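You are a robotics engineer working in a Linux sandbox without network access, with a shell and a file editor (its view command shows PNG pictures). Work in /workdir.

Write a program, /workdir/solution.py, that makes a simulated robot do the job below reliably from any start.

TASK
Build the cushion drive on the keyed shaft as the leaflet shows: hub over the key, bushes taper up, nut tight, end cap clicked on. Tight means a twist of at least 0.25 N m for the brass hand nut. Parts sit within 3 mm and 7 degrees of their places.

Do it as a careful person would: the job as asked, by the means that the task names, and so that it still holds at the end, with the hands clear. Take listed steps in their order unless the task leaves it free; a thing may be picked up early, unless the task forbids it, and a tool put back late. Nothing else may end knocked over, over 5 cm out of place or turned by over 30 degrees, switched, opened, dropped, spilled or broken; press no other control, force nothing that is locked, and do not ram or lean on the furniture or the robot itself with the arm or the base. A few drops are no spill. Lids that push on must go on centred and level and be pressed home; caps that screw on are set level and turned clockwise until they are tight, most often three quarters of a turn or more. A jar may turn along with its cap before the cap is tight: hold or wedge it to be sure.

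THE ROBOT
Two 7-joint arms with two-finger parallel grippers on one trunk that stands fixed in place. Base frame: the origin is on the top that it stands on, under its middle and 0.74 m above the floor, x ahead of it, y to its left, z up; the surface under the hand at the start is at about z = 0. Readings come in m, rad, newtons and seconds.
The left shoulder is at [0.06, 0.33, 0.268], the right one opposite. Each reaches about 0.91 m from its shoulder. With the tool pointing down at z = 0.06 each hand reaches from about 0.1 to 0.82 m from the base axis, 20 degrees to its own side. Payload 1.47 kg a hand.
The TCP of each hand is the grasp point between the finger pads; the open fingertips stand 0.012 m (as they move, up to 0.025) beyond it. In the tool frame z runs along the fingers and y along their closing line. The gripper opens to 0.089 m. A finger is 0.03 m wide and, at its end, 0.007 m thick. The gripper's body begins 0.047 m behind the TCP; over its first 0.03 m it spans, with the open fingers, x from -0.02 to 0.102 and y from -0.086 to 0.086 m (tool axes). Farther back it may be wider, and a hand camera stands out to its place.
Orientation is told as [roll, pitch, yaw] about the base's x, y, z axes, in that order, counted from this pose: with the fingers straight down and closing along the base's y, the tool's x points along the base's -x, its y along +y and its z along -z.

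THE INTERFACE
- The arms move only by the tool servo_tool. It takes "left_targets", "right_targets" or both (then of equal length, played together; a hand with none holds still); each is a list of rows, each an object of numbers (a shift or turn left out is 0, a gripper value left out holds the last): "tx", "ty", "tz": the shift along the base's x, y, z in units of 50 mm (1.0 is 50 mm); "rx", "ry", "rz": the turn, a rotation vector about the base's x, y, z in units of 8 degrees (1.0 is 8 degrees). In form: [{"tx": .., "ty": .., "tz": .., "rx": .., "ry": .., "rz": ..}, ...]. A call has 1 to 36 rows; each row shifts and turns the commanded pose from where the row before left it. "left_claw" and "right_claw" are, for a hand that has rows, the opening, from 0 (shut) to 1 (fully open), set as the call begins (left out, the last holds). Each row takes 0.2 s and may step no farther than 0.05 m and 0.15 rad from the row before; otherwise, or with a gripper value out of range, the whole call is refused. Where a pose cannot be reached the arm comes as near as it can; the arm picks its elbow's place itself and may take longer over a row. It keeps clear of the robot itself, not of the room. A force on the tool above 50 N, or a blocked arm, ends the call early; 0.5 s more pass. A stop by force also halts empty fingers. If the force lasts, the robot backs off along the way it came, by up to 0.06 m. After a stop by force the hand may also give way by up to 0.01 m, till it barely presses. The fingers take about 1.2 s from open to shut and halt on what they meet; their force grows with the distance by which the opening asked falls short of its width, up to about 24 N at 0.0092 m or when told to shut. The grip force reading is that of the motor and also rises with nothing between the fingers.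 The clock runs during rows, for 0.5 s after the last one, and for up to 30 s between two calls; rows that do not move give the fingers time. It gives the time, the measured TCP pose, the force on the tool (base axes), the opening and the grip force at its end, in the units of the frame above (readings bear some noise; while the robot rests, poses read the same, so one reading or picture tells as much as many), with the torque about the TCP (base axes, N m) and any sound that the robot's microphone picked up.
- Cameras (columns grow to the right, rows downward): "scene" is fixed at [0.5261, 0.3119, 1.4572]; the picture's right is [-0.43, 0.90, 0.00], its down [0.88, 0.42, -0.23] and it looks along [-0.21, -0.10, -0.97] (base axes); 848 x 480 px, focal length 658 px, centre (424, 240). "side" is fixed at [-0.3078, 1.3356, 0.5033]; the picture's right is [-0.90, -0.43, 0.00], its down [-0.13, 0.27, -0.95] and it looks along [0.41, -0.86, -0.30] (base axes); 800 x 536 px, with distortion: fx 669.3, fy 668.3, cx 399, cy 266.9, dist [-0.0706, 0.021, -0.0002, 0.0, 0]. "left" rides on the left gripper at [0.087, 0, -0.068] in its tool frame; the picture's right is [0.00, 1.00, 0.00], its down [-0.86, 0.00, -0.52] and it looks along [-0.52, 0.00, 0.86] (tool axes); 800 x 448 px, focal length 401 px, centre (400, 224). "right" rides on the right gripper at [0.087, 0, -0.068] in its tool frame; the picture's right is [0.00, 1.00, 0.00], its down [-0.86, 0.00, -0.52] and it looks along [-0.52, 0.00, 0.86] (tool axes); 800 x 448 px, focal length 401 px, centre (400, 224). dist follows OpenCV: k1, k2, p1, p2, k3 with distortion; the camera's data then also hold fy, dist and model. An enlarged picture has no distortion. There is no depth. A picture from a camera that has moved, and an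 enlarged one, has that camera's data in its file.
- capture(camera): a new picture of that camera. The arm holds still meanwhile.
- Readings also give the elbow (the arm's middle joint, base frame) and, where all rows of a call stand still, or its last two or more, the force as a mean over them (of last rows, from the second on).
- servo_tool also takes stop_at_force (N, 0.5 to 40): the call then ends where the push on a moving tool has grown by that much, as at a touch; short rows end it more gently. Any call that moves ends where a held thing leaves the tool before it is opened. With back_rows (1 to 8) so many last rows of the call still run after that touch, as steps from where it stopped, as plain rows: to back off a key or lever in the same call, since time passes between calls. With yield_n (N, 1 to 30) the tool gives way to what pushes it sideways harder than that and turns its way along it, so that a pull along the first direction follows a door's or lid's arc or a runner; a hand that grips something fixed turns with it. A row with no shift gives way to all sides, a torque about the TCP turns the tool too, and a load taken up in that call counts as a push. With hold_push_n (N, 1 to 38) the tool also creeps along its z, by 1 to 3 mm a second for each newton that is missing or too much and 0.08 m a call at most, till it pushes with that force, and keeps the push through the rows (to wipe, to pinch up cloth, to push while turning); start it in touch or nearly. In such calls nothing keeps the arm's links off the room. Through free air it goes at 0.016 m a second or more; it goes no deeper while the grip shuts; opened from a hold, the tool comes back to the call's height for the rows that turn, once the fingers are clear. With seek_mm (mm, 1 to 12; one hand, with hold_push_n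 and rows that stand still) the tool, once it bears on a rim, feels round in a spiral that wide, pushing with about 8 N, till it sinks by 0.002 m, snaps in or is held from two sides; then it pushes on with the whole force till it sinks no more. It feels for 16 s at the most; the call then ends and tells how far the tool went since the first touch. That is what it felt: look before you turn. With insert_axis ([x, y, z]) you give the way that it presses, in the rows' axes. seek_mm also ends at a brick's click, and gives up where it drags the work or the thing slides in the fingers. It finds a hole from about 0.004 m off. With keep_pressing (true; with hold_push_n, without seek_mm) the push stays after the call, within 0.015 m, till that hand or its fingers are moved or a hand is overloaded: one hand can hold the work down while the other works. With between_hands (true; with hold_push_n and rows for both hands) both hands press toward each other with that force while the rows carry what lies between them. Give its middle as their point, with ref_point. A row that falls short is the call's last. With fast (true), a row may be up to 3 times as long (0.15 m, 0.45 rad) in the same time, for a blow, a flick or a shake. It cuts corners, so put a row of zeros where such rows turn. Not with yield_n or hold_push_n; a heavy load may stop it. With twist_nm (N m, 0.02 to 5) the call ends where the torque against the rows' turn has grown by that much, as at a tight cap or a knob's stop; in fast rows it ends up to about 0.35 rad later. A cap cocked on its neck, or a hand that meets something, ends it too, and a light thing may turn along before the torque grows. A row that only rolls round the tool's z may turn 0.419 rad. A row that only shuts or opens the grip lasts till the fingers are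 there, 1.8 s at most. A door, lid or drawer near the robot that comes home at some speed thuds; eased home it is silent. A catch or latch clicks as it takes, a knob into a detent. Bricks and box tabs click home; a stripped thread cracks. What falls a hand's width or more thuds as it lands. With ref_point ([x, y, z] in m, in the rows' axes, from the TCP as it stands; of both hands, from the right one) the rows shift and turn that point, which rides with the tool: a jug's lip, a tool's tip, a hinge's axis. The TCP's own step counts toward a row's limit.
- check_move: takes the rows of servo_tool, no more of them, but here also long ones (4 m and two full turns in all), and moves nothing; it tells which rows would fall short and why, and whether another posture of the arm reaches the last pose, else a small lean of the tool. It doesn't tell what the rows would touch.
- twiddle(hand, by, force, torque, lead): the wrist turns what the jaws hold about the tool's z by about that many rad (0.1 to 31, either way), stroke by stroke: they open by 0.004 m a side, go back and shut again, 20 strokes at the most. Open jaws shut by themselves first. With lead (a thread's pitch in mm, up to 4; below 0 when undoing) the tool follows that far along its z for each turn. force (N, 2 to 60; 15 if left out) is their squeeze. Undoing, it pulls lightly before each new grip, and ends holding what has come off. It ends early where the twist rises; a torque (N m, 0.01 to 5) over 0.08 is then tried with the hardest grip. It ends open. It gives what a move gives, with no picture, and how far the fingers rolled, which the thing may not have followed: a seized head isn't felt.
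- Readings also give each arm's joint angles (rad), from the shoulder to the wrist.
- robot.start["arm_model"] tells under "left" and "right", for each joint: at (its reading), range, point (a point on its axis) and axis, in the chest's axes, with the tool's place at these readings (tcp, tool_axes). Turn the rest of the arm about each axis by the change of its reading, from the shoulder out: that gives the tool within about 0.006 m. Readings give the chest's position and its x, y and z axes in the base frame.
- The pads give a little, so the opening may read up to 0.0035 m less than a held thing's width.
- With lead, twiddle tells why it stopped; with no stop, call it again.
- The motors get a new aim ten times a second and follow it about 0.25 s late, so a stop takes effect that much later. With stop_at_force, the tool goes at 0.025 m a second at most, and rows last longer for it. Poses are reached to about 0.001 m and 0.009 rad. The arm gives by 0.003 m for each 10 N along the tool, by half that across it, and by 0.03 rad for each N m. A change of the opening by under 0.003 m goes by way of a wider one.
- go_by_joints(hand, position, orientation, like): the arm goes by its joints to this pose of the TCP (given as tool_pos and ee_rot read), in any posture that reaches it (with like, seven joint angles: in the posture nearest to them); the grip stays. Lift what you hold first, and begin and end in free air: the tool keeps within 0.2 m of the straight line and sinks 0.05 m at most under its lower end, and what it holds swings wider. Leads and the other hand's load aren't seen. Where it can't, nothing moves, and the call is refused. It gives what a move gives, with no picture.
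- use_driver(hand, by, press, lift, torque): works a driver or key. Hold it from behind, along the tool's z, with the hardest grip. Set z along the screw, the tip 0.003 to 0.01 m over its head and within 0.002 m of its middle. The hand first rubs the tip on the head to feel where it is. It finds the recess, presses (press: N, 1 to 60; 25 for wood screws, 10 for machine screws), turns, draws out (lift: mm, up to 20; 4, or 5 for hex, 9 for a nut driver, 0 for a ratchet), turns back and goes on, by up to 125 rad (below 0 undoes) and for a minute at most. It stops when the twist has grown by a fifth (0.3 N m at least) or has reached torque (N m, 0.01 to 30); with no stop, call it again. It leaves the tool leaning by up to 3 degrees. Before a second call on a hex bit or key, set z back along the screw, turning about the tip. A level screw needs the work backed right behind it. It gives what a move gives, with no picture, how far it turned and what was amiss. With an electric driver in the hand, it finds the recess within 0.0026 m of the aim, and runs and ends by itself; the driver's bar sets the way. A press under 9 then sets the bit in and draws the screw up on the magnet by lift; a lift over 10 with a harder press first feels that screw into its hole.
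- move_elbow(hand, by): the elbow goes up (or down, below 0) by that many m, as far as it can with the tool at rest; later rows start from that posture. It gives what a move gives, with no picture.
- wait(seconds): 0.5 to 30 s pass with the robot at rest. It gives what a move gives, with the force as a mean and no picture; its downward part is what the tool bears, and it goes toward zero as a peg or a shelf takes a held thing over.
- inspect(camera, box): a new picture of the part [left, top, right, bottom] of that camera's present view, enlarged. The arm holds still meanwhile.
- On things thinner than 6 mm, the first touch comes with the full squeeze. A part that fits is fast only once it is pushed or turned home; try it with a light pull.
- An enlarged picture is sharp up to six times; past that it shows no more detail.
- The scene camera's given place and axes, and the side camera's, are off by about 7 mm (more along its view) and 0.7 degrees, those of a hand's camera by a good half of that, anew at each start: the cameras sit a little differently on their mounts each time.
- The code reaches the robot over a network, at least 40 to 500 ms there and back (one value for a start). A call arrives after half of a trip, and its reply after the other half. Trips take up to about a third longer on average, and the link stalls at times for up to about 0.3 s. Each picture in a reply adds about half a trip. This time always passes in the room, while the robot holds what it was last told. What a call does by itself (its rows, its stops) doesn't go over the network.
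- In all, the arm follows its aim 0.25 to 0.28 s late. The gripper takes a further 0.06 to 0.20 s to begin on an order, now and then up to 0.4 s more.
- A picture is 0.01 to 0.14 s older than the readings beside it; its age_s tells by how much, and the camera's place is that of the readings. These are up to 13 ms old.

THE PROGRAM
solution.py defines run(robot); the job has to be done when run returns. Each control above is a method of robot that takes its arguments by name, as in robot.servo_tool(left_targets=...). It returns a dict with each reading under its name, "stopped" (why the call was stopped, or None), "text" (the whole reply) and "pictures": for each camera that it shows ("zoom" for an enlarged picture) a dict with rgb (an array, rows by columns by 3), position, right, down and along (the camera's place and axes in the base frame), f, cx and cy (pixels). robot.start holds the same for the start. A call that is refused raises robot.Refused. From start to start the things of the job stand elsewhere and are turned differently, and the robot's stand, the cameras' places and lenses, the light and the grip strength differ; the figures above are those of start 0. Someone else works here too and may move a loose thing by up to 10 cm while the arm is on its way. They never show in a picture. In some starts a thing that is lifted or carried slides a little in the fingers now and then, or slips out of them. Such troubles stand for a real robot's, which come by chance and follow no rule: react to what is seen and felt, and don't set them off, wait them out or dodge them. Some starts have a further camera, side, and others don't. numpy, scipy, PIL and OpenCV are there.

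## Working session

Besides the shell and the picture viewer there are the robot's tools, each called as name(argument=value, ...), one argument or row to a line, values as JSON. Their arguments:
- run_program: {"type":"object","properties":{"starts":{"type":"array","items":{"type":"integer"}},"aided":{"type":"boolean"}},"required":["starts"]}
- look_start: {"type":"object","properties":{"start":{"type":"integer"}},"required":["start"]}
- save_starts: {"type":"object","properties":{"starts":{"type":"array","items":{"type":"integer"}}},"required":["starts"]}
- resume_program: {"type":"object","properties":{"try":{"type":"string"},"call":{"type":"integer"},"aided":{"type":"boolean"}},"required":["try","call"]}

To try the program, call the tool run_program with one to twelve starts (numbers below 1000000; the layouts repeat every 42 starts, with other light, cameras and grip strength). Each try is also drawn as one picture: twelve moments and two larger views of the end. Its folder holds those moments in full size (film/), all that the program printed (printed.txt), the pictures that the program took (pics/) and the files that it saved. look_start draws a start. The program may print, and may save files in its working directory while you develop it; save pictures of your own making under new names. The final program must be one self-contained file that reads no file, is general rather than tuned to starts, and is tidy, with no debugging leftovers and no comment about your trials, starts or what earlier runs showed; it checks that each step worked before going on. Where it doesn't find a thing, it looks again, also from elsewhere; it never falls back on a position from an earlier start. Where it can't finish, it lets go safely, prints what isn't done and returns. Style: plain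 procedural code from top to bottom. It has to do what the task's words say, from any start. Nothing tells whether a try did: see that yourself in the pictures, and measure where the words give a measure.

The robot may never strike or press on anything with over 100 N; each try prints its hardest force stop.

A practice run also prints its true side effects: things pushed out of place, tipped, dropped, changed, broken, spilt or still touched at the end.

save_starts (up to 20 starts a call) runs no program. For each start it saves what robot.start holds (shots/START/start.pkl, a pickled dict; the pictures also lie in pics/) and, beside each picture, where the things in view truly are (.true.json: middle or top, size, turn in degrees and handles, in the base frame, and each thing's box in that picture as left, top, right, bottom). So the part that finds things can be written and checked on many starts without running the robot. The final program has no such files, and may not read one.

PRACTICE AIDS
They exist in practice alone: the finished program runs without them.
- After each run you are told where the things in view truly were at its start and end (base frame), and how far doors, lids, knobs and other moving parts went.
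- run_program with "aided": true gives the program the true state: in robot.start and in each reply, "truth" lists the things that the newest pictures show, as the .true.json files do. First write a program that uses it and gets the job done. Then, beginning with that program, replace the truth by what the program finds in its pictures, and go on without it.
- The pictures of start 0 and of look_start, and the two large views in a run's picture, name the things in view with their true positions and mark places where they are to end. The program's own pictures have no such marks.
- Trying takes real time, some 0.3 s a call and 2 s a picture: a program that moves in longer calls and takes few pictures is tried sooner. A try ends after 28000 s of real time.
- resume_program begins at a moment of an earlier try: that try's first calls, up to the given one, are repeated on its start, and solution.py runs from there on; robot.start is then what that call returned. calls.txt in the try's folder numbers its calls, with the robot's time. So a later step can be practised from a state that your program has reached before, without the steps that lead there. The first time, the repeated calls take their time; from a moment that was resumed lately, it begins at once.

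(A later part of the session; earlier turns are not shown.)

```bash
cd /workdir/dev; cat src/60_job.py; cat src/30_find.py | head -200
```

```text
# ---------------------------------------------------------------- surveying

COUNT = {"pulley": 1, "hub": 1, "washer": 1, "sleeve": 1, "cap": 1, "nut": 1, "spacer": 1, "bush": 6, "pin": 6}
# Camera places for seeing the whole bench: bearing from the shoulder, distance, height and pitch.
SURVEY = [(100, 0.40, 0.38, -10), (55, 0.50, 0.40, -20), (30, 0.38, 0.37, 0), (20, 0.52, 0.42, -25),
          (-20, 0.52, 0.42, -25), (-50, 0.40, 0.38, -10), (-85, 0.34, 0.38, 0)]
# Camera places round a point, wide and close: side, pitch and distance.
ROUND_ABOUT = [(100, 0, 0.29), (0, -10, 0.31), (-100, 0, 0.29)]
CLOSE_BY = [(90, 0, 0.24), (-90, 0, 0.24)]
PLATE_YAWS = np.radians(np.arange(-90, 90, 6))


def known(kind, seated=None):
    return [thing for thing in STATE["things"]
            if thing["kind"] == kind and seated in (None, thing.get("seated", False))]


def all_but(part):
    return [thing for thing in STATE["things"] if thing is not part]


def seats_for(kind):
    """The free places of the drive for a kind of part."""
    shaft = known("shaft")[0]
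    spots, yaw = [shaft["p"]], heading(shaft["R"][:, 0]) * (kind == "hub")
    if kind == "pin":
        spots = [hub["p"] + hub["R"] @ spot for hub in known("hub", True) for spot in level(HOLE_ANGLES) * HOLE_CIRCLE]
    elif kind == "bush":
        spots = [pin["p"] for pin in known("pin", True)]
    elif kind == "pulley":
        bearings = np.array([heading(bush["p"] - shaft["p"]) for bush in known("bush", True)])
        yaw = np.angle(np.exp(6j * (bearings - HOLE_ANGLES[0])).sum()) / 6
    return [{**make_thing(kind, spot * [1, 1, 0] + UP * SEAT[kind], turn(UP * yaw)), "seated": True} for spot in spots
            if all(np.linalg.norm((spot - part["p"])[:2]) > 0.015 for part in known(kind, True))]


def survey(hand):
    """Pictures of an arm's half of the bench, each time from somewhat other places."""
    views, offset = [], [0, 12, -10][STATE["surveys"].count(hand) % 3]
    STATE["surveys"].append(hand)
    for bearing, distance, height, pitch in SURVEY:
        bearing = OUTWARD[hand] * np.radians(bearing + offset)
        axes = tool_axes(bearing, np.radians(pitch))
        place = SHOULDER[hand] + UP * height - axes @ CAMERA
        if any(travel(hand, (place + level(bearing) * distance * share, axes)) for share in (1, 0.8, 0.6)):
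            views.append(look(hand))
    return views


def look_at(hand, point, stations):
    """Pictures of a point from stations: side counted from the arm's bearing, pitch and distance."""
    views = []
    for side, pitch, distance in stations:
        axes = tool_axes(heading(point - SHOULDER[hand]) + np.radians(side), np.radians(pitch))
        if travel(hand, (point - axes @ (CAMERA + distance * unit(np.array([-0.37, 0, 0.93]))), axes)):
            views.append(look(hand))
    return views


def note(fixture):
    """Keep a fixture's newest pose, if it was found."""
    if fixture:
        STATE["things"] = [thing for thing in STATE["things"] if thing["kind"] != fixture["kind"]] + [fixture]


def note_wall(shaft):
    """The plate lies square on the bench, and the room's wall stands behind it."""
    note(make_thing("wall", shaft["p"], turn(UP * wrap(heading(shaft["R"][:, 0]), np.pi))))


def find_wall():
    """Before an arm swings out, look for the plate; if need be the hands tip back under their wrists for it."""
    for _ in range(3):
        found = [find_fixture([look(camera)], "shaft", PLATE_YAWS) for camera in STATE["mount"]]
        found = [shaft for shaft in found if shaft and shaft["merit"] > 0.15]
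        if found:
            return note_wall(max(found, key=lambda shaft: shaft["merit"]))
        for hand in SHOULDER:
            place, axes = tool_pose(hand)
            tipped = turn([0, 0.2, 0]) @ axes
            move(hand, [(place + 0.27 * (tipped - axes)[:, 2], tipped)])


def find_shaft():
    """Survey the bench till the shaft is found; gives the pictures."""
    views = []
    for _ in range(3):
        views += survey("right") + survey("left")
        shaft = find_fixture(views, "shaft", PLATE_YAWS)
        if shaft:
            note(shaft)
            note_wall(shaft)
            return views
    raise RuntimeError("the shaft was not found")


def measure_camera(hand, views):
    """Measure a camera's mount on the shaft's plate; adds its pictures to the views and gives the shaft's pose."""
    shaft = known("shaft")[0]
    for side in (100, 60, 140):
        views += look_at(hand, shaft["p"] + UP * 0.017, [(-side, 0, 0.28), (100 - side, -20, 0.29), (side, 0, 0.28)])
        own = [view for view in views if view["hand"] == hand]
        measured = measure_mount(hand, views_of(own, shaft["p"], 12), shaft)
        if measured:
            return measured
    raise RuntimeError(f"the {hand} camera could not be measured on the plate")


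def study_bench():
    """Find the shaft and the leaflet, measure both cameras' mounts, then find all things exactly."""
    find_wall()
    views, shaft, square = find_shaft(), known("shaft")[0], heading(known("wall")[0]["R"][:, 0])
    leaflet = "leaflet", square + np.radians(np.arange(-30, 30, 3)), np.radians(30)
    note(find_fixture(views, *leaflet))
    left, right = measure_camera("left", views), measure_camera("right", views)
    shaft.update(left, p=(left["p"] + right["p"]) / 2)
    shaft.update(face_the_key(views_of(views, shaft["p"], 6), shaft))
    note(find_fixture(views, *leaflet))
    note(find_fixture(views, "rack", np.radians(np.arange(-90, 90, 3))))
    for kind, count in COUNT.items():
        STATE["things"] += best_parts(fit_on_bench(views, kind, count, STATE["things"]), STATE["things"])[:count]
    for hub in known("hub"):
        hub.update(face_the_key(views_of(views, hub["p"]), hub))


def misses(part):
    """How often a part was looked or reached for in vain at this place."""
    return sum(np.linalg.norm(middle(part) - place) < 0.008 for place in STATE["misses"])


def likeliest(parts):
    """The best of several sightings with its worth, which each miss at that place lessens."""
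    return max([(part["merit"] * 0.8 ** misses(part), part) for part in parts], key=lambda pair: pair[0],
               default=(0.0, None))


def sightings_on_things(views, kind, near):
    """Poses of a part that has come to rest on the things near a place, or on its own seat."""
    things = STATE["things"]
    carriers = [thing for thing in things if thing["kind"] in ("shaft", "rack", *HOLES)
                and distance_to(thing, near * [1, 1, 0]) < 0.1 and tilt_of(thing) < 0.1]
    parts = best_parts([pose for carrier in carriers for pose in fit_perched(views, kind, carrier, things)], things)
    if kind == STATE["step"] and any(carrier["kind"] == "shaft" for carrier in carriers):
        nearest = views_of(views, known("shaft")[0]["p"] + UP * 0.05, 3)
        parts += [fit_on_seat(nearest, seat, things) for seat in seats_for(kind)]
    return [part for part in parts if part["merit"] > 0.25]


def find_again(kind, near):
    """Look for a missing part: round the place where it was last, round the drive, then over the whole bench."""
    hand, things, views, parts = nearer_hand(near), STATE["things"], [], []
    for place, enough in ((near, 0.34), (known("shaft")[0]["p"], 0.3), (hand, 0.3), (OTHER[hand], 0.0)):
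        close = not isinstance(place, str)
        taken = look_at(hand, place * [1, 1, 0] + UP * 0.02, ROUND_ABOUT) if close else survey(place)
        views += [search_view(view, kind, things) for view in taken]
        if not views:
            continue
        parts += best_parts(fit_on_bench(views, kind, COUNT[kind] - len(known(kind)), things), things)
        if close and likeliest(parts)[0] < 0.5:
            parts += sightings_on_things(views, kind, place)
        worth, part = likeliest(parts)
        if worth > enough:
            things.append(face_the_key(views_of(views, part["p"]), part) if kind == "hub" else part)
            return


def lose(part):
    """A part is not where it was thought to be: forget it and look for it."""
    STATE["things"] = all_but(part)
    STATE["misses"].append(middle(part))
    find_again(part["kind"], part["p"])

# ---------------------------------------------------------------- finding

SHOULDER = {"left": np.array([0.06, 0.33, 0.0]), "right": np.array([0.06, -0.33, 0.0])}
MAP_CORNER, MAP_CELL, MAP_SIZE = np.array([-0.2, -0.8]), 0.002, (500, 850)
COLOUR = {"hub": "grey", "pin": "grey", "washer": "grey", "bush": "red", "sleeve": "bronze", "pulley": "blue",
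          "spacer": "black", "nut": "yellow", "cap": "yellow"}
# The tone of the bench top in white light: logarithms of red and blue over green, and of the brightness.
WOOD = np.float32([0.22, -0.29, 4.7])
# Parts about as high as wide look much alike standing and lying; a fit has to be this good to rule out the other.
SQUAT, SQUAT_SURE = ("bush", "spacer", "cap"), 0.66
BORDER = 0.2
# The tilt in degrees of a part that lies on its side; one that is propped on something may have one of the others.
LYING = {**dict.fromkeys(COLOUR, 90), "pin": 97, "sleeve": 98, "hub": 133}
PROPPED = {**dict.fromkeys(COLOUR, (22, 45)), "pin": (55, 125), "hub": (12, 28, 45), "pulley": (9, 21, 35)}
ON_BENCH = np.array([0.003, 0.003, 0, 0, 0, 0.1])
FREE = np.array([0.003, 0.003, 0.003, 0.1, 0.1, 0.1])


def ramp(value, start, end):
    return np.clip((value - start) / (end - start), 0, 1).astype(np.float32)


def colours(view):
    """Maps from 0 to 255 of each colour, judged against the bench top's own."""
    if "colours" not in view:
        log = np.log(cv2.GaussianBlur(view["rgb"], (0, 0), 0.6).astype(np.float32) + 6)
        tone = np.dstack([log[..., 0] - log[..., 1], log[..., 2] - log[..., 1], log.mean(2)])
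        few = tone[::4, ::4].reshape(-1, 3)
        warm = np.vstack([few[np.all((few > [0.05, -0.65, 3.9]) & (few < [0.6, -0.08, 5.5]), axis=1)], WOOD])
        warmth = warm[:, 0] - warm[:, 1]
        red, blue, light = np.moveaxis(tone - np.median(warm[warmth > np.percentile(warmth, 85) - 0.15], 0), 2, 0)
        cool = (blue - red) / 0.5
        maps = {
            "bench": ramp(np.hypot(red, blue), 0.22, 0.12) * ramp(light, -1.0, -0.6),
            "grey": ramp(cool, 0.2, 0.5) * ramp(cool, 1.6, 1.3) * ramp(light, -1.0, -0.6) * ramp(blue, 0, 0.1),
            "slate": ramp(cool, 1.2, 1.5) * ramp(cool, 3.2, 2.8) * ramp(light, -1.4, -1.0),
            "blue": ramp(cool, 2.4, 3.0),
            "red": ramp(red, 0.25, 0.5) * ramp(blue + red / 2, -0.1, 0.1),
            "bronze": ramp(blue, -0.1, -0.3) * ramp(red, 0.0, 0.12),
            "yellow": ramp(blue + red, -0.2, -0.35) * ramp(red, 0.2, 0.08),
            "black": ramp(light, -0.55, -0.9) * ramp(abs(red), 0.45, 0.3) * ramp(cool, 1.7, 1.4)}
        view["colours"] = {name: (255 * share).astype(np.uint8) for name, share in maps.items()}
    return view["colours"]


def open_pixels(view, things):
    """1 where the picture shows neither the fingers nor one of these things."""
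    place, axes = view["tool"]
    hulls = [corners(low - 2 * MM, high + 2 * MM) @ axes.T + place for low, high in finger_boxes(view["width"])]
    for thing in things:
        kind = thing["kind"]
        rings = [ring(r + 1, z)[::2, :3] for r, z in OUTLINE.get(kind, [])]
        pieces = [np.vstack(pair) for pair in zip(rings, rings[1:])]
        if kind in BOXES and kind != "shaft":
            pieces.append(corners(BOXES[kind][0] - 1.5 * MM, BOXES[kind][1] + 1.5 * MM))
        hulls += [piece @ thing["R"].T + thing["p"] for piece in pieces]
    mask = np.ones(view["rgb"].shape[:2], np.uint8)
    eye, lens = camera_of(view)
    for hull in hulls:
        ahead = hull[(hull - eye) @ lens[:, 2] > 0.01]
        if len(ahead) > 2:
            cv2.fillConvexPoly(mask, cv2.convexHull(project(view, ahead).astype(np.int32)), 0)
    return mask


def colour_map(views, masks, colour, height):
    """How much of a colour the views agree on over the bench, on a level at this height."""
    total, count = np.zeros(MAP_SIZE, np.float32), np.full(MAP_SIZE, 12, np.float32)
    for view, mask in zip(views, masks):
        eye, axes = camera_of(view)
        lens = np.array([[view["f"], 0, view["centre"][0]], [0, view["f"], view["centre"][1]], [0, 0, 1]])
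        warp = lens @ axes.T @ np.column_stack([[0, MAP_CELL, 0], [MAP_CELL, 0, 0], np.r_[MAP_CORNER, height] - eye])
        rows, columns = np.indices(MAP_SIZE, np.float32, sparse=True)
        depth = np.float32(warp[2, 0]) * columns + np.float32(warp[2, 1]) * rows + np.float32(warp[2, 2])
        near = (depth > 0.05) * np.minimum(view["f"] / 1340 / np.maximum(depth, 0.05), 1) ** 2
        for target, image in ((total, colours(view)[colour] * mask), (count, 255 * mask)):
            target += near * cv2.warpPerspective(image, warp, MAP_SIZE[::-1],
                                                 flags=cv2.INTER_LINEAR | cv2.WARP_INVERSE_MAP)
    return total / count


def best_spots(level_map, inside, outside, count, least):
    """The places where the map is set inside one shape and clear in another: (score, place)."""
    kernel = inside / inside.sum() - outside / outside.sum()
    score = cv2.filter2D(level_map, -1, kernel.astype(np.float32))
    rows, columns = np.nonzero((score == ndimage.maximum_filter(score, 11)) & (score > least))
    spots = [(score[r, c], np.r_[MAP_CORNER + MAP_CELL * np.array([r, c]), 0]) for r, c in zip(rows, columns)]
    return sorted(spots, key=lambda spot: -spot[0])[:count]


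def kernel_points(reach):
    ticks = np.arange(-round(reach / MAP_CELL), round(reach / MAP_CELL) + 1) * MAP_CELL
    return np.stack(np.meshgrid(ticks, ticks, [0], indexing="ij"), -1)[:, :, 0]


def views_of(views, point, count=4):
    """The nearest views that show a point."""
    showing = [view for view in views if in_picture(view, project(view, point), 12)
               and not behind_fingers(view, point)]
    return sorted(showing, key=lambda view: np.linalg.norm(camera_of(view)[0] - point) / view["f"])[:count]


def find_fixture(views, kind, yaws, lean=0.0):
    """Find the shaft's plate, the rack or the leaflet by its footprint, then by its edges."""
    low, high = BOXES[kind]
    if kind == "leaflet":
        high = high * [0.4, 1, 0]
    masks = [open_pixels(view, []) for view in views]
    level_map = colour_map(views, masks, "slate" if kind == "shaft" else "grey", high[2])
    spots = []
    for yaw in yaws:
        local = kernel_points(np.hypot(*high[:2]) + 0.02) @ turn(UP * yaw)
        distance = box_distance(local, low - UP, high + UP)
        border = (distance > 0.004) & (distance < 0.018) & ((local[..., 0] < high[0]) | (kind != "leaflet"))
        spots += [(score, place, yaw) for score, place in best_spots(level_map, distance < 0, border, 30, 0.3)]
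    found = []
    for score, place, yaw in sorted(spots, key=lambda spot: -spot[0]):
        if len(found) < 4 and all(np.linalg.norm(place - thing["p"]) > 0.04 for thing in found):
            thing = make_thing(kind, place, turn(UP * yaw) @ turn([0, lean, 0]))
            for shifts in (grid(0.012, 0.0015), grid(0.07, 0.001, thing["R"].T[1:2])) * 2:
                thing = sweep(views, thing, shifts)
            thing = refine(views, thing, np.array([0.005, 0.005, 0, 0, 0, 0.05]), widths=(5, 4, 3, 2, 1.5))
            found.append({**thing, "merit": score * np.nansum(match(views, thing))})
    return max(found, key=lambda thing: thing["merit"], default=None)


def measure_mount(hand, views, shaft):
    """Measure how a hand's camera sits on its mount from the plate's screws; gives the shaft's pose too."""
    sightings = []
    for view in views:
        seen = refine([view], sweep([view], shaft, grid(0.012, 0.0007)), FREE, widths=(4, 3, 2, 1.5, 1))
        for number, screw in enumerate(SCREWS @ seen["R"].T + seen["p"]):
            if visible(view, ring(5, 0.5, screw)[:, :3], [seen]).all():
                shifts = grid(0.0012, 0.0001)
                inner, outer = (sample(view["rgb"][..., 1].astype(np.float32),
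                                       project(view, ring(radius, 0, screw)[:, :3] + shifts[:, None])).mean(1)
                                for radius in (1.75, 3.25))
                if (outer - inner).max() > 15:
                    sightings.append((view, number, project(view, screw + shifts[(outer - inner).argmax()])))

    def placed(x):
        return make_thing("shaft", shaft["p"] + [x[6], x[7], 0], turn(UP * x[8]) @ shaft["R"])

    def errors(x):
        screws = SCREWS @ placed(x)["R"].T + placed(x)["p"]
        return np.hstack([project(view, screws[number], x[:6]) - pixel for view, number, pixel in sightings]
                         + [x[:3] / 0.02, x[3:6] / 0.04])

    if len(sightings) < 9:
        return None
    fit = least_squares(errors, np.r_[STATE["mount"][hand], 0, 0, 0], loss="cauchy", f_scale=0.5, x_scale=0.001)
    if np.median(abs(fit.fun)) > 0.5:
        return None
    STATE["mount"][hand] = fit.x[:6]
    return placed(fit.x)


def darkness(views, thing, points):
    """How dark points given in a thing's frame look, as a mean over those in sight; points are (set, n, 3)."""
    total, count = np.zeros(len(points)), np.full(len(points), 1e-6)
    points = points @ thing["R"].T + thing["p"]
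    for view in views:
        seen = visible(view, points.reshape(-1, 3), [thing]).reshape(points.shape[:2])
        light = np.log(sample(view["rgb"], project(view, points)).mean(-1) + 20)
        if seen.any():
            total += ((np.median(light[seen]) - light) * seen).sum(1)
            count += seen.sum(1)
    return total / count


def face_the_key(views, thing):
    """Turn the frame of the shaft or the hub so that x points to its key or keyway."""
    if thing["kind"] == "shaft":
        angles = np.radians(np.arange(0, 360, 90))
        patch = np.array([(13, y, z) for y in (-1, 0, 1) for z in (35, 45, 55, 62)] + [(11.7, 0, 66)])
    else:
        angles = np.radians(np.arange(0, 360, 60))
        patch = np.array([(x, y, 46.6) for x in (12, 12.6, 13.2) for y in (-2, -1, 0, 1, 2)])
    points = np.array([patch * MM @ turn(UP * angle).T for angle in angles])
    return {**thing, "R": thing["R"] @ turn(UP * angles[darkness(views, thing, points).argmax()])}


def ends_agree(view, cap):
    """From 0 to 1: whether those ends of the cap that face the camera look dark where it is open, else plain."""
    agreement = 1.0
    for height, outward, hollow in ((0, -1, 1), (HEIGHT["cap"], 1, 0)):
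        if outward * unit(camera_of(view)[0] - cap["p"]) @ cap["R"][:, 2] > 0.5:
            centre, rim = (np.median(sample(view["rgb"], project(view, points @ cap["R"].T + cap["p"])).mean(1))
                           for points in (ring(radius, height / MM)[:, :3] for radius in (2.5, 7.5)))
            agreement -= abs(ramp(np.log((rim + 6) / (centre + 6)), 0.15, 0.45) - hollow)
    return agreement


def merit(views, thing, blockers=()):
    """From 0 to 1: how well the pictures bear a part out, by its edges and by its colour."""
    line = np.array(OUTLINE[thing["kind"]], float)
    skin = np.vstack([ring(*spot)[::2, :3] for spot in (line[:-1] + line[1:]) / 2]) @ thing["R"].T + thing["p"]
    scores = []
    for view, edges in zip(views, match(views, thing, blockers)):
```

```bash
cd /workdir/dev; cat src/70_handle.py
```

```text
# ---------------------------------------------------------------- handling

def aligned(tool, part, seat):
    """The tool's pose that brings the held part to a seat by the smallest turn."""
    rotation = Rotation.align_vectors(seat["R"][:, 2], part["R"][:, 2])[0].as_matrix()
    if part["kind"] in PERIOD:
        twist = heading(seat["R"][:, 0]) - heading(rotation @ part["R"][:, 0])
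        rotation = turn(UP * wrap(twist, np.radians(PERIOD[part["kind"]]))) @ rotation
    return seat["p"] + rotation @ (tool[0] - part["p"]), rotation @ tool[1]


def holding(hand, part):
    return -0.005 < reading(hand, "width") - grip_width(part) < 0.002


def inspect_part(hand, part):
    """Measure a part from close by, and which way round it is; tells whether it is there."""
    views, kind, blockers = [look(hand)], part["kind"], things_near(all_but(part), part["p"])
    standing, spot, others = abs(part["R"][2, 2]) > 0.999, middle(part) * [1, 1, 0], []
    if not standing:
        views = [search_view(views[0], kind, blockers)]
    seen = polish(views, sweep(views, part, grid(0.003, 0.0005), blockers), ON_BENCH, blockers)
    if standing or kind in SQUAT:
        others.append(fit_standing(views, kind, spot, all_but(part)))
    if kind in SQUAT and seen["merit"] < SQUAT_SURE:
        others.append(fit_fallen(views, kind, spot, all_but(part)))
    if not standing and kind not in EITHER_WAY:
        others.append(polish(views, sweep(views, flipped(part), grid(0.005, 0.0005), blockers), ON_BENCH, blockers))
    seen = max([seen, *others], key=lambda pose: pose["merit"] + 0.04 * (pose is seen))
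    if seen["merit"] > 0.3:
        part.update(face_the_key(views, seen) if kind == "hub" else seen)
    return seen["merit"] > 0.3


def choose_plan(part, banned, aside=False):
    """A plan straight to the drive, or else to a place on the bench where the part is easier to take."""
    part["endwise"], tilts = False, resting_tilts(part["kind"])
    plan = None if aside else plan_onward(part, banned)
    for stages, tilt in enumerate(tilts, 1):
        if aside:
            plan = plan or plan_transfer(part, resting_places(part, tilt), banned)
        else:
            plan = plan or plan_by_bench(part, stages, banned)
    if plan is None and abs(tilt_of(part) - tilts[1]) < 0.2:
        part["endwise"] = True
        plan = plan_transfer(part, resting_places(part, tilts[1]), banned)
    return plan


def in_the_way(part, banned):
    """A loose neighbour without which the part could be taken."""
    things = STATE["things"]
    loose = [thing for thing in things_near(all_but(part), part["p"], 0.2)
             if thing["kind"] in COUNT and not thing.get("seated")]
    for other in sorted(loose, key=lambda thing: np.linalg.norm(thing["p"] - part["p"])):
        STATE["things"] = all_but(other)
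        plan, STATE["things"] = choose_plan(part, banned), things
        if plan:
            return other
    return None


def draw_out(part):
    """Where the fingers can't get round a part, draw it toward open room under the shut fingertips."""
    hand, others, ways = nearer_hand(part["p"]), all_but(part), 0.035 * level(np.radians(YAWS))
    way = ways[np.mean([np.min([distance_to(thing, middle(part) + ways * share) for thing in others], axis=0)
                        for share in (0.5, 1)], axis=0).argmax()]
    skin = EDGES[part["kind"]][:, :3] @ part["R"].T + part["p"]
    tops = skin[skin[:, 2] > skin[:, 2].max() - 0.0007]
    tops = np.vstack([tops.mean(0), tops[::1 + len(tops) // 12]])
    places = np.repeat(tops + UP * tip_reach(0), len(YAWS), 0)
    axes = np.tile(YAW_TURNS @ DOWN, (len(tops), 1, 1))
    gaps = np.min([clearance(hand_points(0), places + way * share, axes, others) for share in (0, 0.5, 1)], axis=0)
    costs = abs(axes[:, :, 1] @ unit(way)) + np.linalg.norm(places - places[0], axis=1) / 0.02
    costs = rate_reach(hand, places, axes, np.where(gaps > 0.001, costs, np.inf), ())[0]
    place, axes = places[costs.argmin()], axes[costs.argmin()]
    if np.isfinite(costs.min()) and travel(hand, raised((place, axes), 0.07), 0):
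        ease_to(hand, raised((place, axes), 0.004), 0.001)
        move(hand, [raised(STATE["aim"][hand], -0.007)], stop_at_force=3)
        if STATE["reading"]["stopped"]:
            move(hand, [(STATE["aim"][hand][0] + way, axes)], speed=0.02, hold_push_n=4)
        move(hand, [raised(STATE["aim"][hand], 0.07)], speed=0.1)


def approach(part, aside):
    """Plan, go over the part and measure it, till the plan stands; None where there is none for now."""
    banned = []
    for _ in range(10):
        plan = choose_plan(part, banned, aside)
        if plan is None:
            other = not aside and in_the_way(part, banned)
            if other:
                return transfer(other, aside=True)
            if misses(part):
                draw_out(part)
            return lose(part)
        hand, pick, before = plan["hand"], plan["pick"], dict(part)
        if travel(hand, backed(pick, 0.07), plan["opening"]):
            if not inspect_part(hand, part) and not misses(part):
                return lose(part)
            plan["pick"] = aligned(pick, before, part)
            if np.linalg.norm(plan["pick"][0] - pick[0]) > 0.004 or np.sum(plan["pick"][1] * pick[1]) < 2.99:
                continue
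            if within_reach(hand, plan["pick"]):
                return plan
        banned.append((hand, pick))
    return None


def grasp(plan, part):
    """Close the fingers on a part and lift it; tells whether they hold it."""
    hand, pick = plan["hand"], plan["pick"]
    move(hand, [backed(pick, 0.02)], speed=0.1)
    if ease_to(hand, pick, 0.001) or np.linalg.norm(reading(hand, "tool_pos") - pick[0]) < 0.004:
        set_fingers(hand, 0)
        if holding(hand, part):
            place, axes = tool_pose(hand)
            across = axes[:, 1]
            if not part["endwise"]:
                part["R"] = turn(np.cross(across, part["R"][:, 2]) * (across @ part["R"][:, 2])) @ part["R"]
            part["p"] = part["p"] + across * ((place - middle(part)) @ across)
            STATE["held"][hand] = part
            rises = [seat["p"][2] + hover_over(seat) - part["p"][2] for seat in plan["seats"]
                     if np.linalg.norm((seat["p"] - part["p"])[:2]) < 0.008]
            lifted = raised(pick, max([0.012 * (plan["opening"] < OPEN), *rises]))
            move(hand, [lifted, backed(lifted, 0.04)], speed=0.1)
            # A part that leant on something may swing in the fingers as it comes free.
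            if min(abs(tilt_of(part) - tilt) for tilt in resting_tilts(part["kind"])) > 0.2:
                measure_held(look(hand), part)
            return True
    STATE["failed"].append(pick)
    set_fingers(hand, plan["opening"])
    move(hand, [backed(pick, 0.07)], speed=0.1)
    return False


def carry(hand, part, goal):
    """Carry the held part low and slowly to a pose of the tool; tells whether it got there."""
    (place, axes), things = tool_pose(hand), all_but(part)
    skin = (EDGES[part["kind"]][::3, :3] @ part["R"].T + part["p"] - place) @ axes
    points = np.vstack([hand_points(grip_width(part)), skin])
    lowest = max(0.04 - (points @ axes.T)[:, 2].min(), wrist_height(axes), wrist_height(goal[1]))
    heights = np.arange(lowest, 0.36, 0.03)
    rising = [raised((place, axes), least=height) for height in heights]
    headroom = np.minimum.accumulate(clearance(points, *map(np.array, zip(*rising)), things))
    way = find_way(hand, goal, heights[headroom > min(headroom[0], 0) - 0.002], points, things, 0.015, detours=True)
    return bool(way) and move(hand, lowered([(place, axes), *way, goal], points, things, 0.018)[1:], speed=0.15)


def measure_held(view, part):
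    """Measure how a part lies in the fingers; tells whether it lies about as it was taken."""
    axes, before, blockers = view["tool"][1], dict(part), known("shaft")
    still = refine([view], part, np.array([0.001, 0.0003, 0, 0, 0, 0.02]), blockers, axes, (4, 3, 2, 1.5, 1))
    merits = [max(merit([view], still, blockers), 0.15)]
    # Seen end-on, a part shows neither its tilt nor its depth in the fingers.
    sideways = abs(unit(camera_of(view)[0] - middle(part)) @ part["R"][:, 2]) < 0.92
    pivot = part["p"] + part["R"][:, 2] * np.mean(FACE[part["kind"]][1:]) * MM
    slid = [{**part, "p": pivot + rotation @ (part["p"] - pivot), "R": rotation @ part["R"]}
            for rotation in turn(grid(0.52 * sideways if merits[0] > 0.18 else 1.5, 0.087, [axes[:, 1]]))]
    slid += [] if part["kind"] in EITHER_WAY else [flipped(part)]
    slid = [sweep([view], pose, grid(0.009, 0.00075, axes.T[::2][:1 + sideways]), blockers) for pose in slid]
    play = np.array([0.002, 0.0003, 0.002 * sideways, 0.003, 0.05 * sideways, 0.02])
    slid = [refine([view], pose, play, blockers, axes)
            for pose in sorted(slid, key=lambda pose: -np.nansum(match([view], pose, blockers)))[:3]]
    # The farther a part would have had to slide and turn, the better the picture has to bear that out.
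    merits += [merit([view], pose, blockers) - 0.05 - 8 * np.linalg.norm(middle(pose) - middle(part))
               - 0.2 * np.linalg.norm(np.cross(pose["R"][:, 2], part["R"][:, 2])) for pose in slid]
    part.update([still, *slid][np.argmax(merits)], merit=max(merits))
    return np.linalg.norm(part["p"] - before["p"]) < 0.004 and part["R"][:, 2] @ before["R"][:, 2] > 0.997


def follow_hub(views):
    """The hub has some play on the key: turn it, with its pins and bushes, as the pictures show."""
    group = [part for kind in ("hub", "pin", "bush") for part in known(kind, True)]
    centre, turns = group[0]["p"], turn(grid(0.12, 0.005, [UP]))
    total = np.zeros(len(turns))
    for view in views:
        for part in group:
            points, _, normals = visible_edges(view, part, things_near(all_but(part), centre, 0.1))
            if len(points):
                total += edge_strength(view, project(view, centre + (points - centre) @ turns.transpose(0, 2, 1)),
                                       normals).sum(1)
    rotation = turns[total.argmax()]
    for part in group:
        part.update(p=centre + rotation @ (part["p"] - centre), R=rotation @ part["R"])


def measure_seat(view, held, seat):
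    """Measure the hub under a pin, or the pin under a bush, once more; gives the seat anew."""
    if not seat.get("seated") or held["kind"] not in ("pin", "bush"):
        return seat
    follow_hub([view])
    under = min(known("hub" if held["kind"] == "pin" else "pin", True),
                key=lambda thing: np.linalg.norm(thing["p"] - seat["p"]))
    play = np.array([0.0002, 0.0002, 0, 0, 0, 0.03] if held["kind"] == "pin" else [0.0005, 0.0005, 0, 0, 0, 0])
    under.update(refine([view], under, play, things_near(all_but(under), held["p"]), widths=(3, 2, 1.5, 1)))
    return min(seats_for(held["kind"]), key=lambda other: np.linalg.norm(other["p"] - seat["p"]))


def entry_over(seat):
    """How far over its seat a part first has to fit."""
    return ENTRY[seat["kind"]] - seat["p"][2] if seat.get("seated") else 0.008


def hover_over(seat):
    """How far over its seat a part is carried."""
    on_shaft = seat.get("seated") and COUNT[seat["kind"]] == 1
    return HEIGHT["shaft"] + 0.012 - seat["p"][2] if on_shaft else entry_over(seat) + 0.018


def lower(hand, part, height, force=8):
    """Lower the held part straight down till its foot is at a height or it bears."""
    move(hand, [raised(STATE["aim"][hand], height - part["p"][2])], stop_at_force=force)


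def insert(hand, part, seat):
    """Lower the held part onto its seat, feeling for the way in where it bears; tells whether it is down."""
    place, axes = tool_pose(hand)
    ready = raised(aligned((place, axes), part, seat), entry_over(seat) + 0.0035)
    if hover_over(seat) > entry_over(seat) + 0.025:
        move(hand, [raised(ready, hover_over(seat) - entry_over(seat) - 0.01)], speed=0.05)
    ease_to(hand, ready, 0.0004, (part["p"] - place) @ axes)
    if not holding(hand, part) or part["p"][2] > seat["p"][2] + entry_over(seat) + 0.006:
        return False
    lower(hand, part, seat["p"][2] - 0.003)
    for spiral in (2, 4) if seat.get("seated") else ():
        if holding(hand, part) and part["p"][2] > seat["p"][2] + 0.003:
            move(hand, [STATE["aim"][hand]], hold_push_n=10, seek_mm=spiral, insert_axis=[0, 0, -1])
    off = part["p"] - seat["p"]
    return holding(hand, part) and off[2] < 0.003 and np.linalg.norm(off[:2]) < 0.006


def centre_on_key(hand, pulley, seat):
    """Turn the held pulley, and the hub with it, to the middle of the key's play; gives the seat anew."""
    seat = {**seat, "R": turn(UP * heading(known("shaft")[0]["R"][:, 0]))}
    move(hand, [aligned(STATE["aim"][hand], pulley, {**seat, "p": pulley["p"]})])
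    return seat


def release(hand):
    """Open the fingers as far as there is room, and draw them off upward."""
    part, (place, axes) = STATE["held"].pop(hand), tool_pose(hand)
    widths = grip_width(part) + np.array([0.006, 0.010, 0.014, 0.020])
    gaps = np.hstack([clearance(finger_points(width), place[None], axes[None], all_but(part)) for width in widths])
    move(hand, [(place, axes)], width=widths[gaps >= min(gaps[0] - 0.001, 0.005)][-1])
    move(hand, [raised(STATE["aim"][hand], 0.075)], speed=0.1)


def deliver(hand, part, seats):
    """Bring the held part to one of the seats and leave it there; tells whether that worked."""
    banned = []
    for _ in range(5):
        choice = holding(hand, part) and plan_put(hand, part, seats, banned)
        if not choice:
            break
        seat, put = choice
        if not carry(hand, part, raised(put, hover_over(seat))):
            banned.append((hand, put))
            continue
        view = look(hand)
        if not measure_held(view, part):
            continue
        seat = measure_seat(view, part, seat)
        if insert(hand, part, seat):
            if part["kind"] == "pulley" and seat.get("seated"):
                seat = centre_on_key(hand, part, seat)
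            release(hand)
            part.update(landed(seat), merit=0.4)
            return True
        if holding(hand, part):
            move(hand, [raised(put, hover_over(seat))], speed=0.05)
    return False


def put_down(hand, part):
    """Free the hand of a part that can't be fitted now; tells whether it was set down at a known place."""
    if any(deliver(hand, part, resting_places(part, tilt)) for tilt in resting_tilts(part["kind"])):
        return True
    if holding(hand, part):
        lower(hand, part, 0.0, force=5)
    release(hand)
    return False


def check_seated(hand, part):
    """Look whether a part sits home; one that is caught higher up counts as loose, one that is gone is sought."""
    views = [look(hand)]
    if part["kind"] in ("pin", "bush"):
        follow_hub(views)
    seen = fit_on_seat(views, part, all_but(part))
    if seen["merit"] < 0.25 or not seen["seated"]:
        seen = fit_on_seat(views + look_at(hand, middle(part), CLOSE_BY), part, all_but(part))
    part.update(seen)
    if seen["merit"] < 0.2:
        lose(part)


def transfer(part, aside=False):
    """Make one attempt to bring a part to the drive, or to set it aside."""
    part["attempts"] = part.get("attempts", 0) + 1
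    plan = approach(part, aside)
    if plan is None:
        return
    hand = plan["hand"]
    if not grasp(plan, part):
        lose(part)
    elif deliver(hand, part, plan["seats"]):
        if part.get("seated"):
            check_seated(hand, part)
    elif not put_down(hand, part):
        lose(part)


# ---------------------------------------------------------------- the job

TIGHT, PITCH = 0.3, 1.5
# The height of the nut's foot when it is screwed down on the spacer.
NUT_DOWN = 0.099


def drive_hand():
    return nearer_hand(known("shaft")[0]["p"])


def next_part(kind):
    """The loose part to take next: awkward ones first, while there is room on the hub, then the nearest."""
    busy = "right" if STATE["parked"]["left"] else "left"
    return min(known(kind, False), key=lambda part: (
        (part.get("attempts", 0) + misses(part)) // 2, tilt_of(part) < 0.1 and part["p"][2] < 0.02,
        np.linalg.norm(part["p"] - SHOULDER[nearer_hand(part["p"])]) > 0.17,
        np.linalg.norm(part["p"] - SHOULDER[busy])))


def fit_all(kind):
    """Bring all parts of a kind to their seats."""
    STATE["step"], searches = kind, 0
    for _ in range(2 * COUNT[kind] + 8):
        if known(kind, False):
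            transfer(next_part(kind))
        elif len(known(kind)) < COUNT[kind] and searches < 3:
            searches += 1
            find_again(kind, known("shaft")[0]["p"] + level(2.1 * searches) * 0.12)
    if len(known(kind, True)) < COUNT[kind]:
        raise RuntimeError(f"a {kind} could not be {'fitted' if known(kind, False) else 'found'}")


def measure_bushes():
    """Measure all bushes anew, so that the pulley's holes meet them; any that isn't home is fitted again."""
    views = look_at(drive_hand(), known("shaft")[0]["p"] + UP * 0.05, CLOSE_BY)
    follow_hub(views)
    for bush in known("bush", True):
        seen = fit_on_seat(views, bush, all_but(bush))
        if seen["merit"] > 0.25:
            bush.update(seen)
    fit_all("bush")


def over_shaft(hand, height, width):
    """The tool upright on the shaft's axis, its fingertips at a height."""
    place = known("shaft")[0]["p"] + UP * (height + tip_reach(width))
    return place, tool_axes(heading(place - SHOULDER[hand]))


def measure_height(hand, part):
    """Look from over the shaft how high a part sits on it."""
    if not travel(hand, over_shaft(hand, 0.16, 0.054), 0.054):
        raise RuntimeError("the shaft is out of reach")
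    views = [look(hand)]
    part["p"] = known("shaft")[0]["p"] + UP * part["p"][2]
    part["p"] = sweep(views, part, grid(0.012, 0.0002, [UP]))["p"]
    return part["p"][2]


def try_twist(hand):
    """Grip the nut and turn on in small steps; gives the twist that it bears with the hand at rest."""
    set_fingers(hand, 0)
    for _ in range(20):
        place, axes = STATE["aim"][hand]
        move(hand, [(place, turn(-UP * 0.008) @ axes)])
        twist = abs(reading(hand, "moment")[2])
        if twist > TIGHT:
            break
    set_fingers(hand, 0.054)
    return twist


def tighten_nut():
    """Screw the nut down till it is on the spacer and the wrist measures the twist."""
    hand, nut = drive_hand(), known("nut")[0]
    for _ in range(6):
        pose = over_shaft(hand, measure_height(hand, nut) + 0.005, grip_width(nut))
        if ease_to(hand, pose, 0.0006):
            stopped = call("twiddle", hand=hand, by=22, torque=TIGHT + 0.05, lead=PITCH)["stopped"]
            settle(hand, pose, exact=False)
            twist = try_twist(hand) if stopped else 0.0
            if twist > TIGHT and measure_height(hand, nut) < NUT_DOWN + 0.003:
                return twist
    raise RuntimeError("the nut did not come tight")


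def press_cap():
    """Press on the cap with the shut fingers, unless it has snapped on already."""
    hand, cap = drive_hand(), known("cap")[0]
    for force in (10, 20, 30):
        if not STATE["snapped"]:
            top = measure_height(hand, cap) + HEIGHT["cap"]
            set_fingers(hand, 0)
            move(hand, [over_shaft(hand, top - 0.015, 0)], stop_at_force=force)
            move(hand, [raised(STATE["aim"][hand], 0.03)], speed=0.05)
    if not STATE["snapped"]:
        raise RuntimeError("the cap was not heard to click")


def let_go():
    """Set down what is still held, and take both hands away."""
    for hand, part in list(STATE["held"].items()):
        put_down(hand, part)
    for hand in SHOULDER:
        if not STATE["parked"][hand] and not park(hand):
            move(hand, [raised(STATE["aim"][hand], least=0.3)])


def begin(robot):
    STATE.update(robot=robot, reading=robot.start, held={}, holds={}, misses=[], failed=[], surveys=[], snapped=False,
                 step=None, parked={"left": False, "right": False}, barred={"left": [], "right": []})
    STATE["aim"] = {hand: tool_pose(hand) for hand in SHOULDER}
    STATE["things"] = [make_thing("stand", foot) for foot in SHOULDER.values()]
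    STATE["things"] += [make_thing("post", [0, 0, 0]), make_thing("pole", [-0.012, 0, 0.11], turn([0, -0.22, 0]))]


def run(robot):
    begin(robot)
    left_to_do = list(SEAT)
    try:
        study_bench()
        for kind in SEAT:
            if kind == "pulley":
                measure_bushes()
            fit_all(kind)
            if kind == "nut":
                print(f"The nut is tight: {tighten_nut():.2f} N m.")
            if kind == "cap":
                press_cap()
            left_to_do.remove(kind)
        print("The drive is built.")
    except Exception as trouble:
        print(f"Not done: {', '.join(left_to_do)}; {trouble}.")
    let_go()
```

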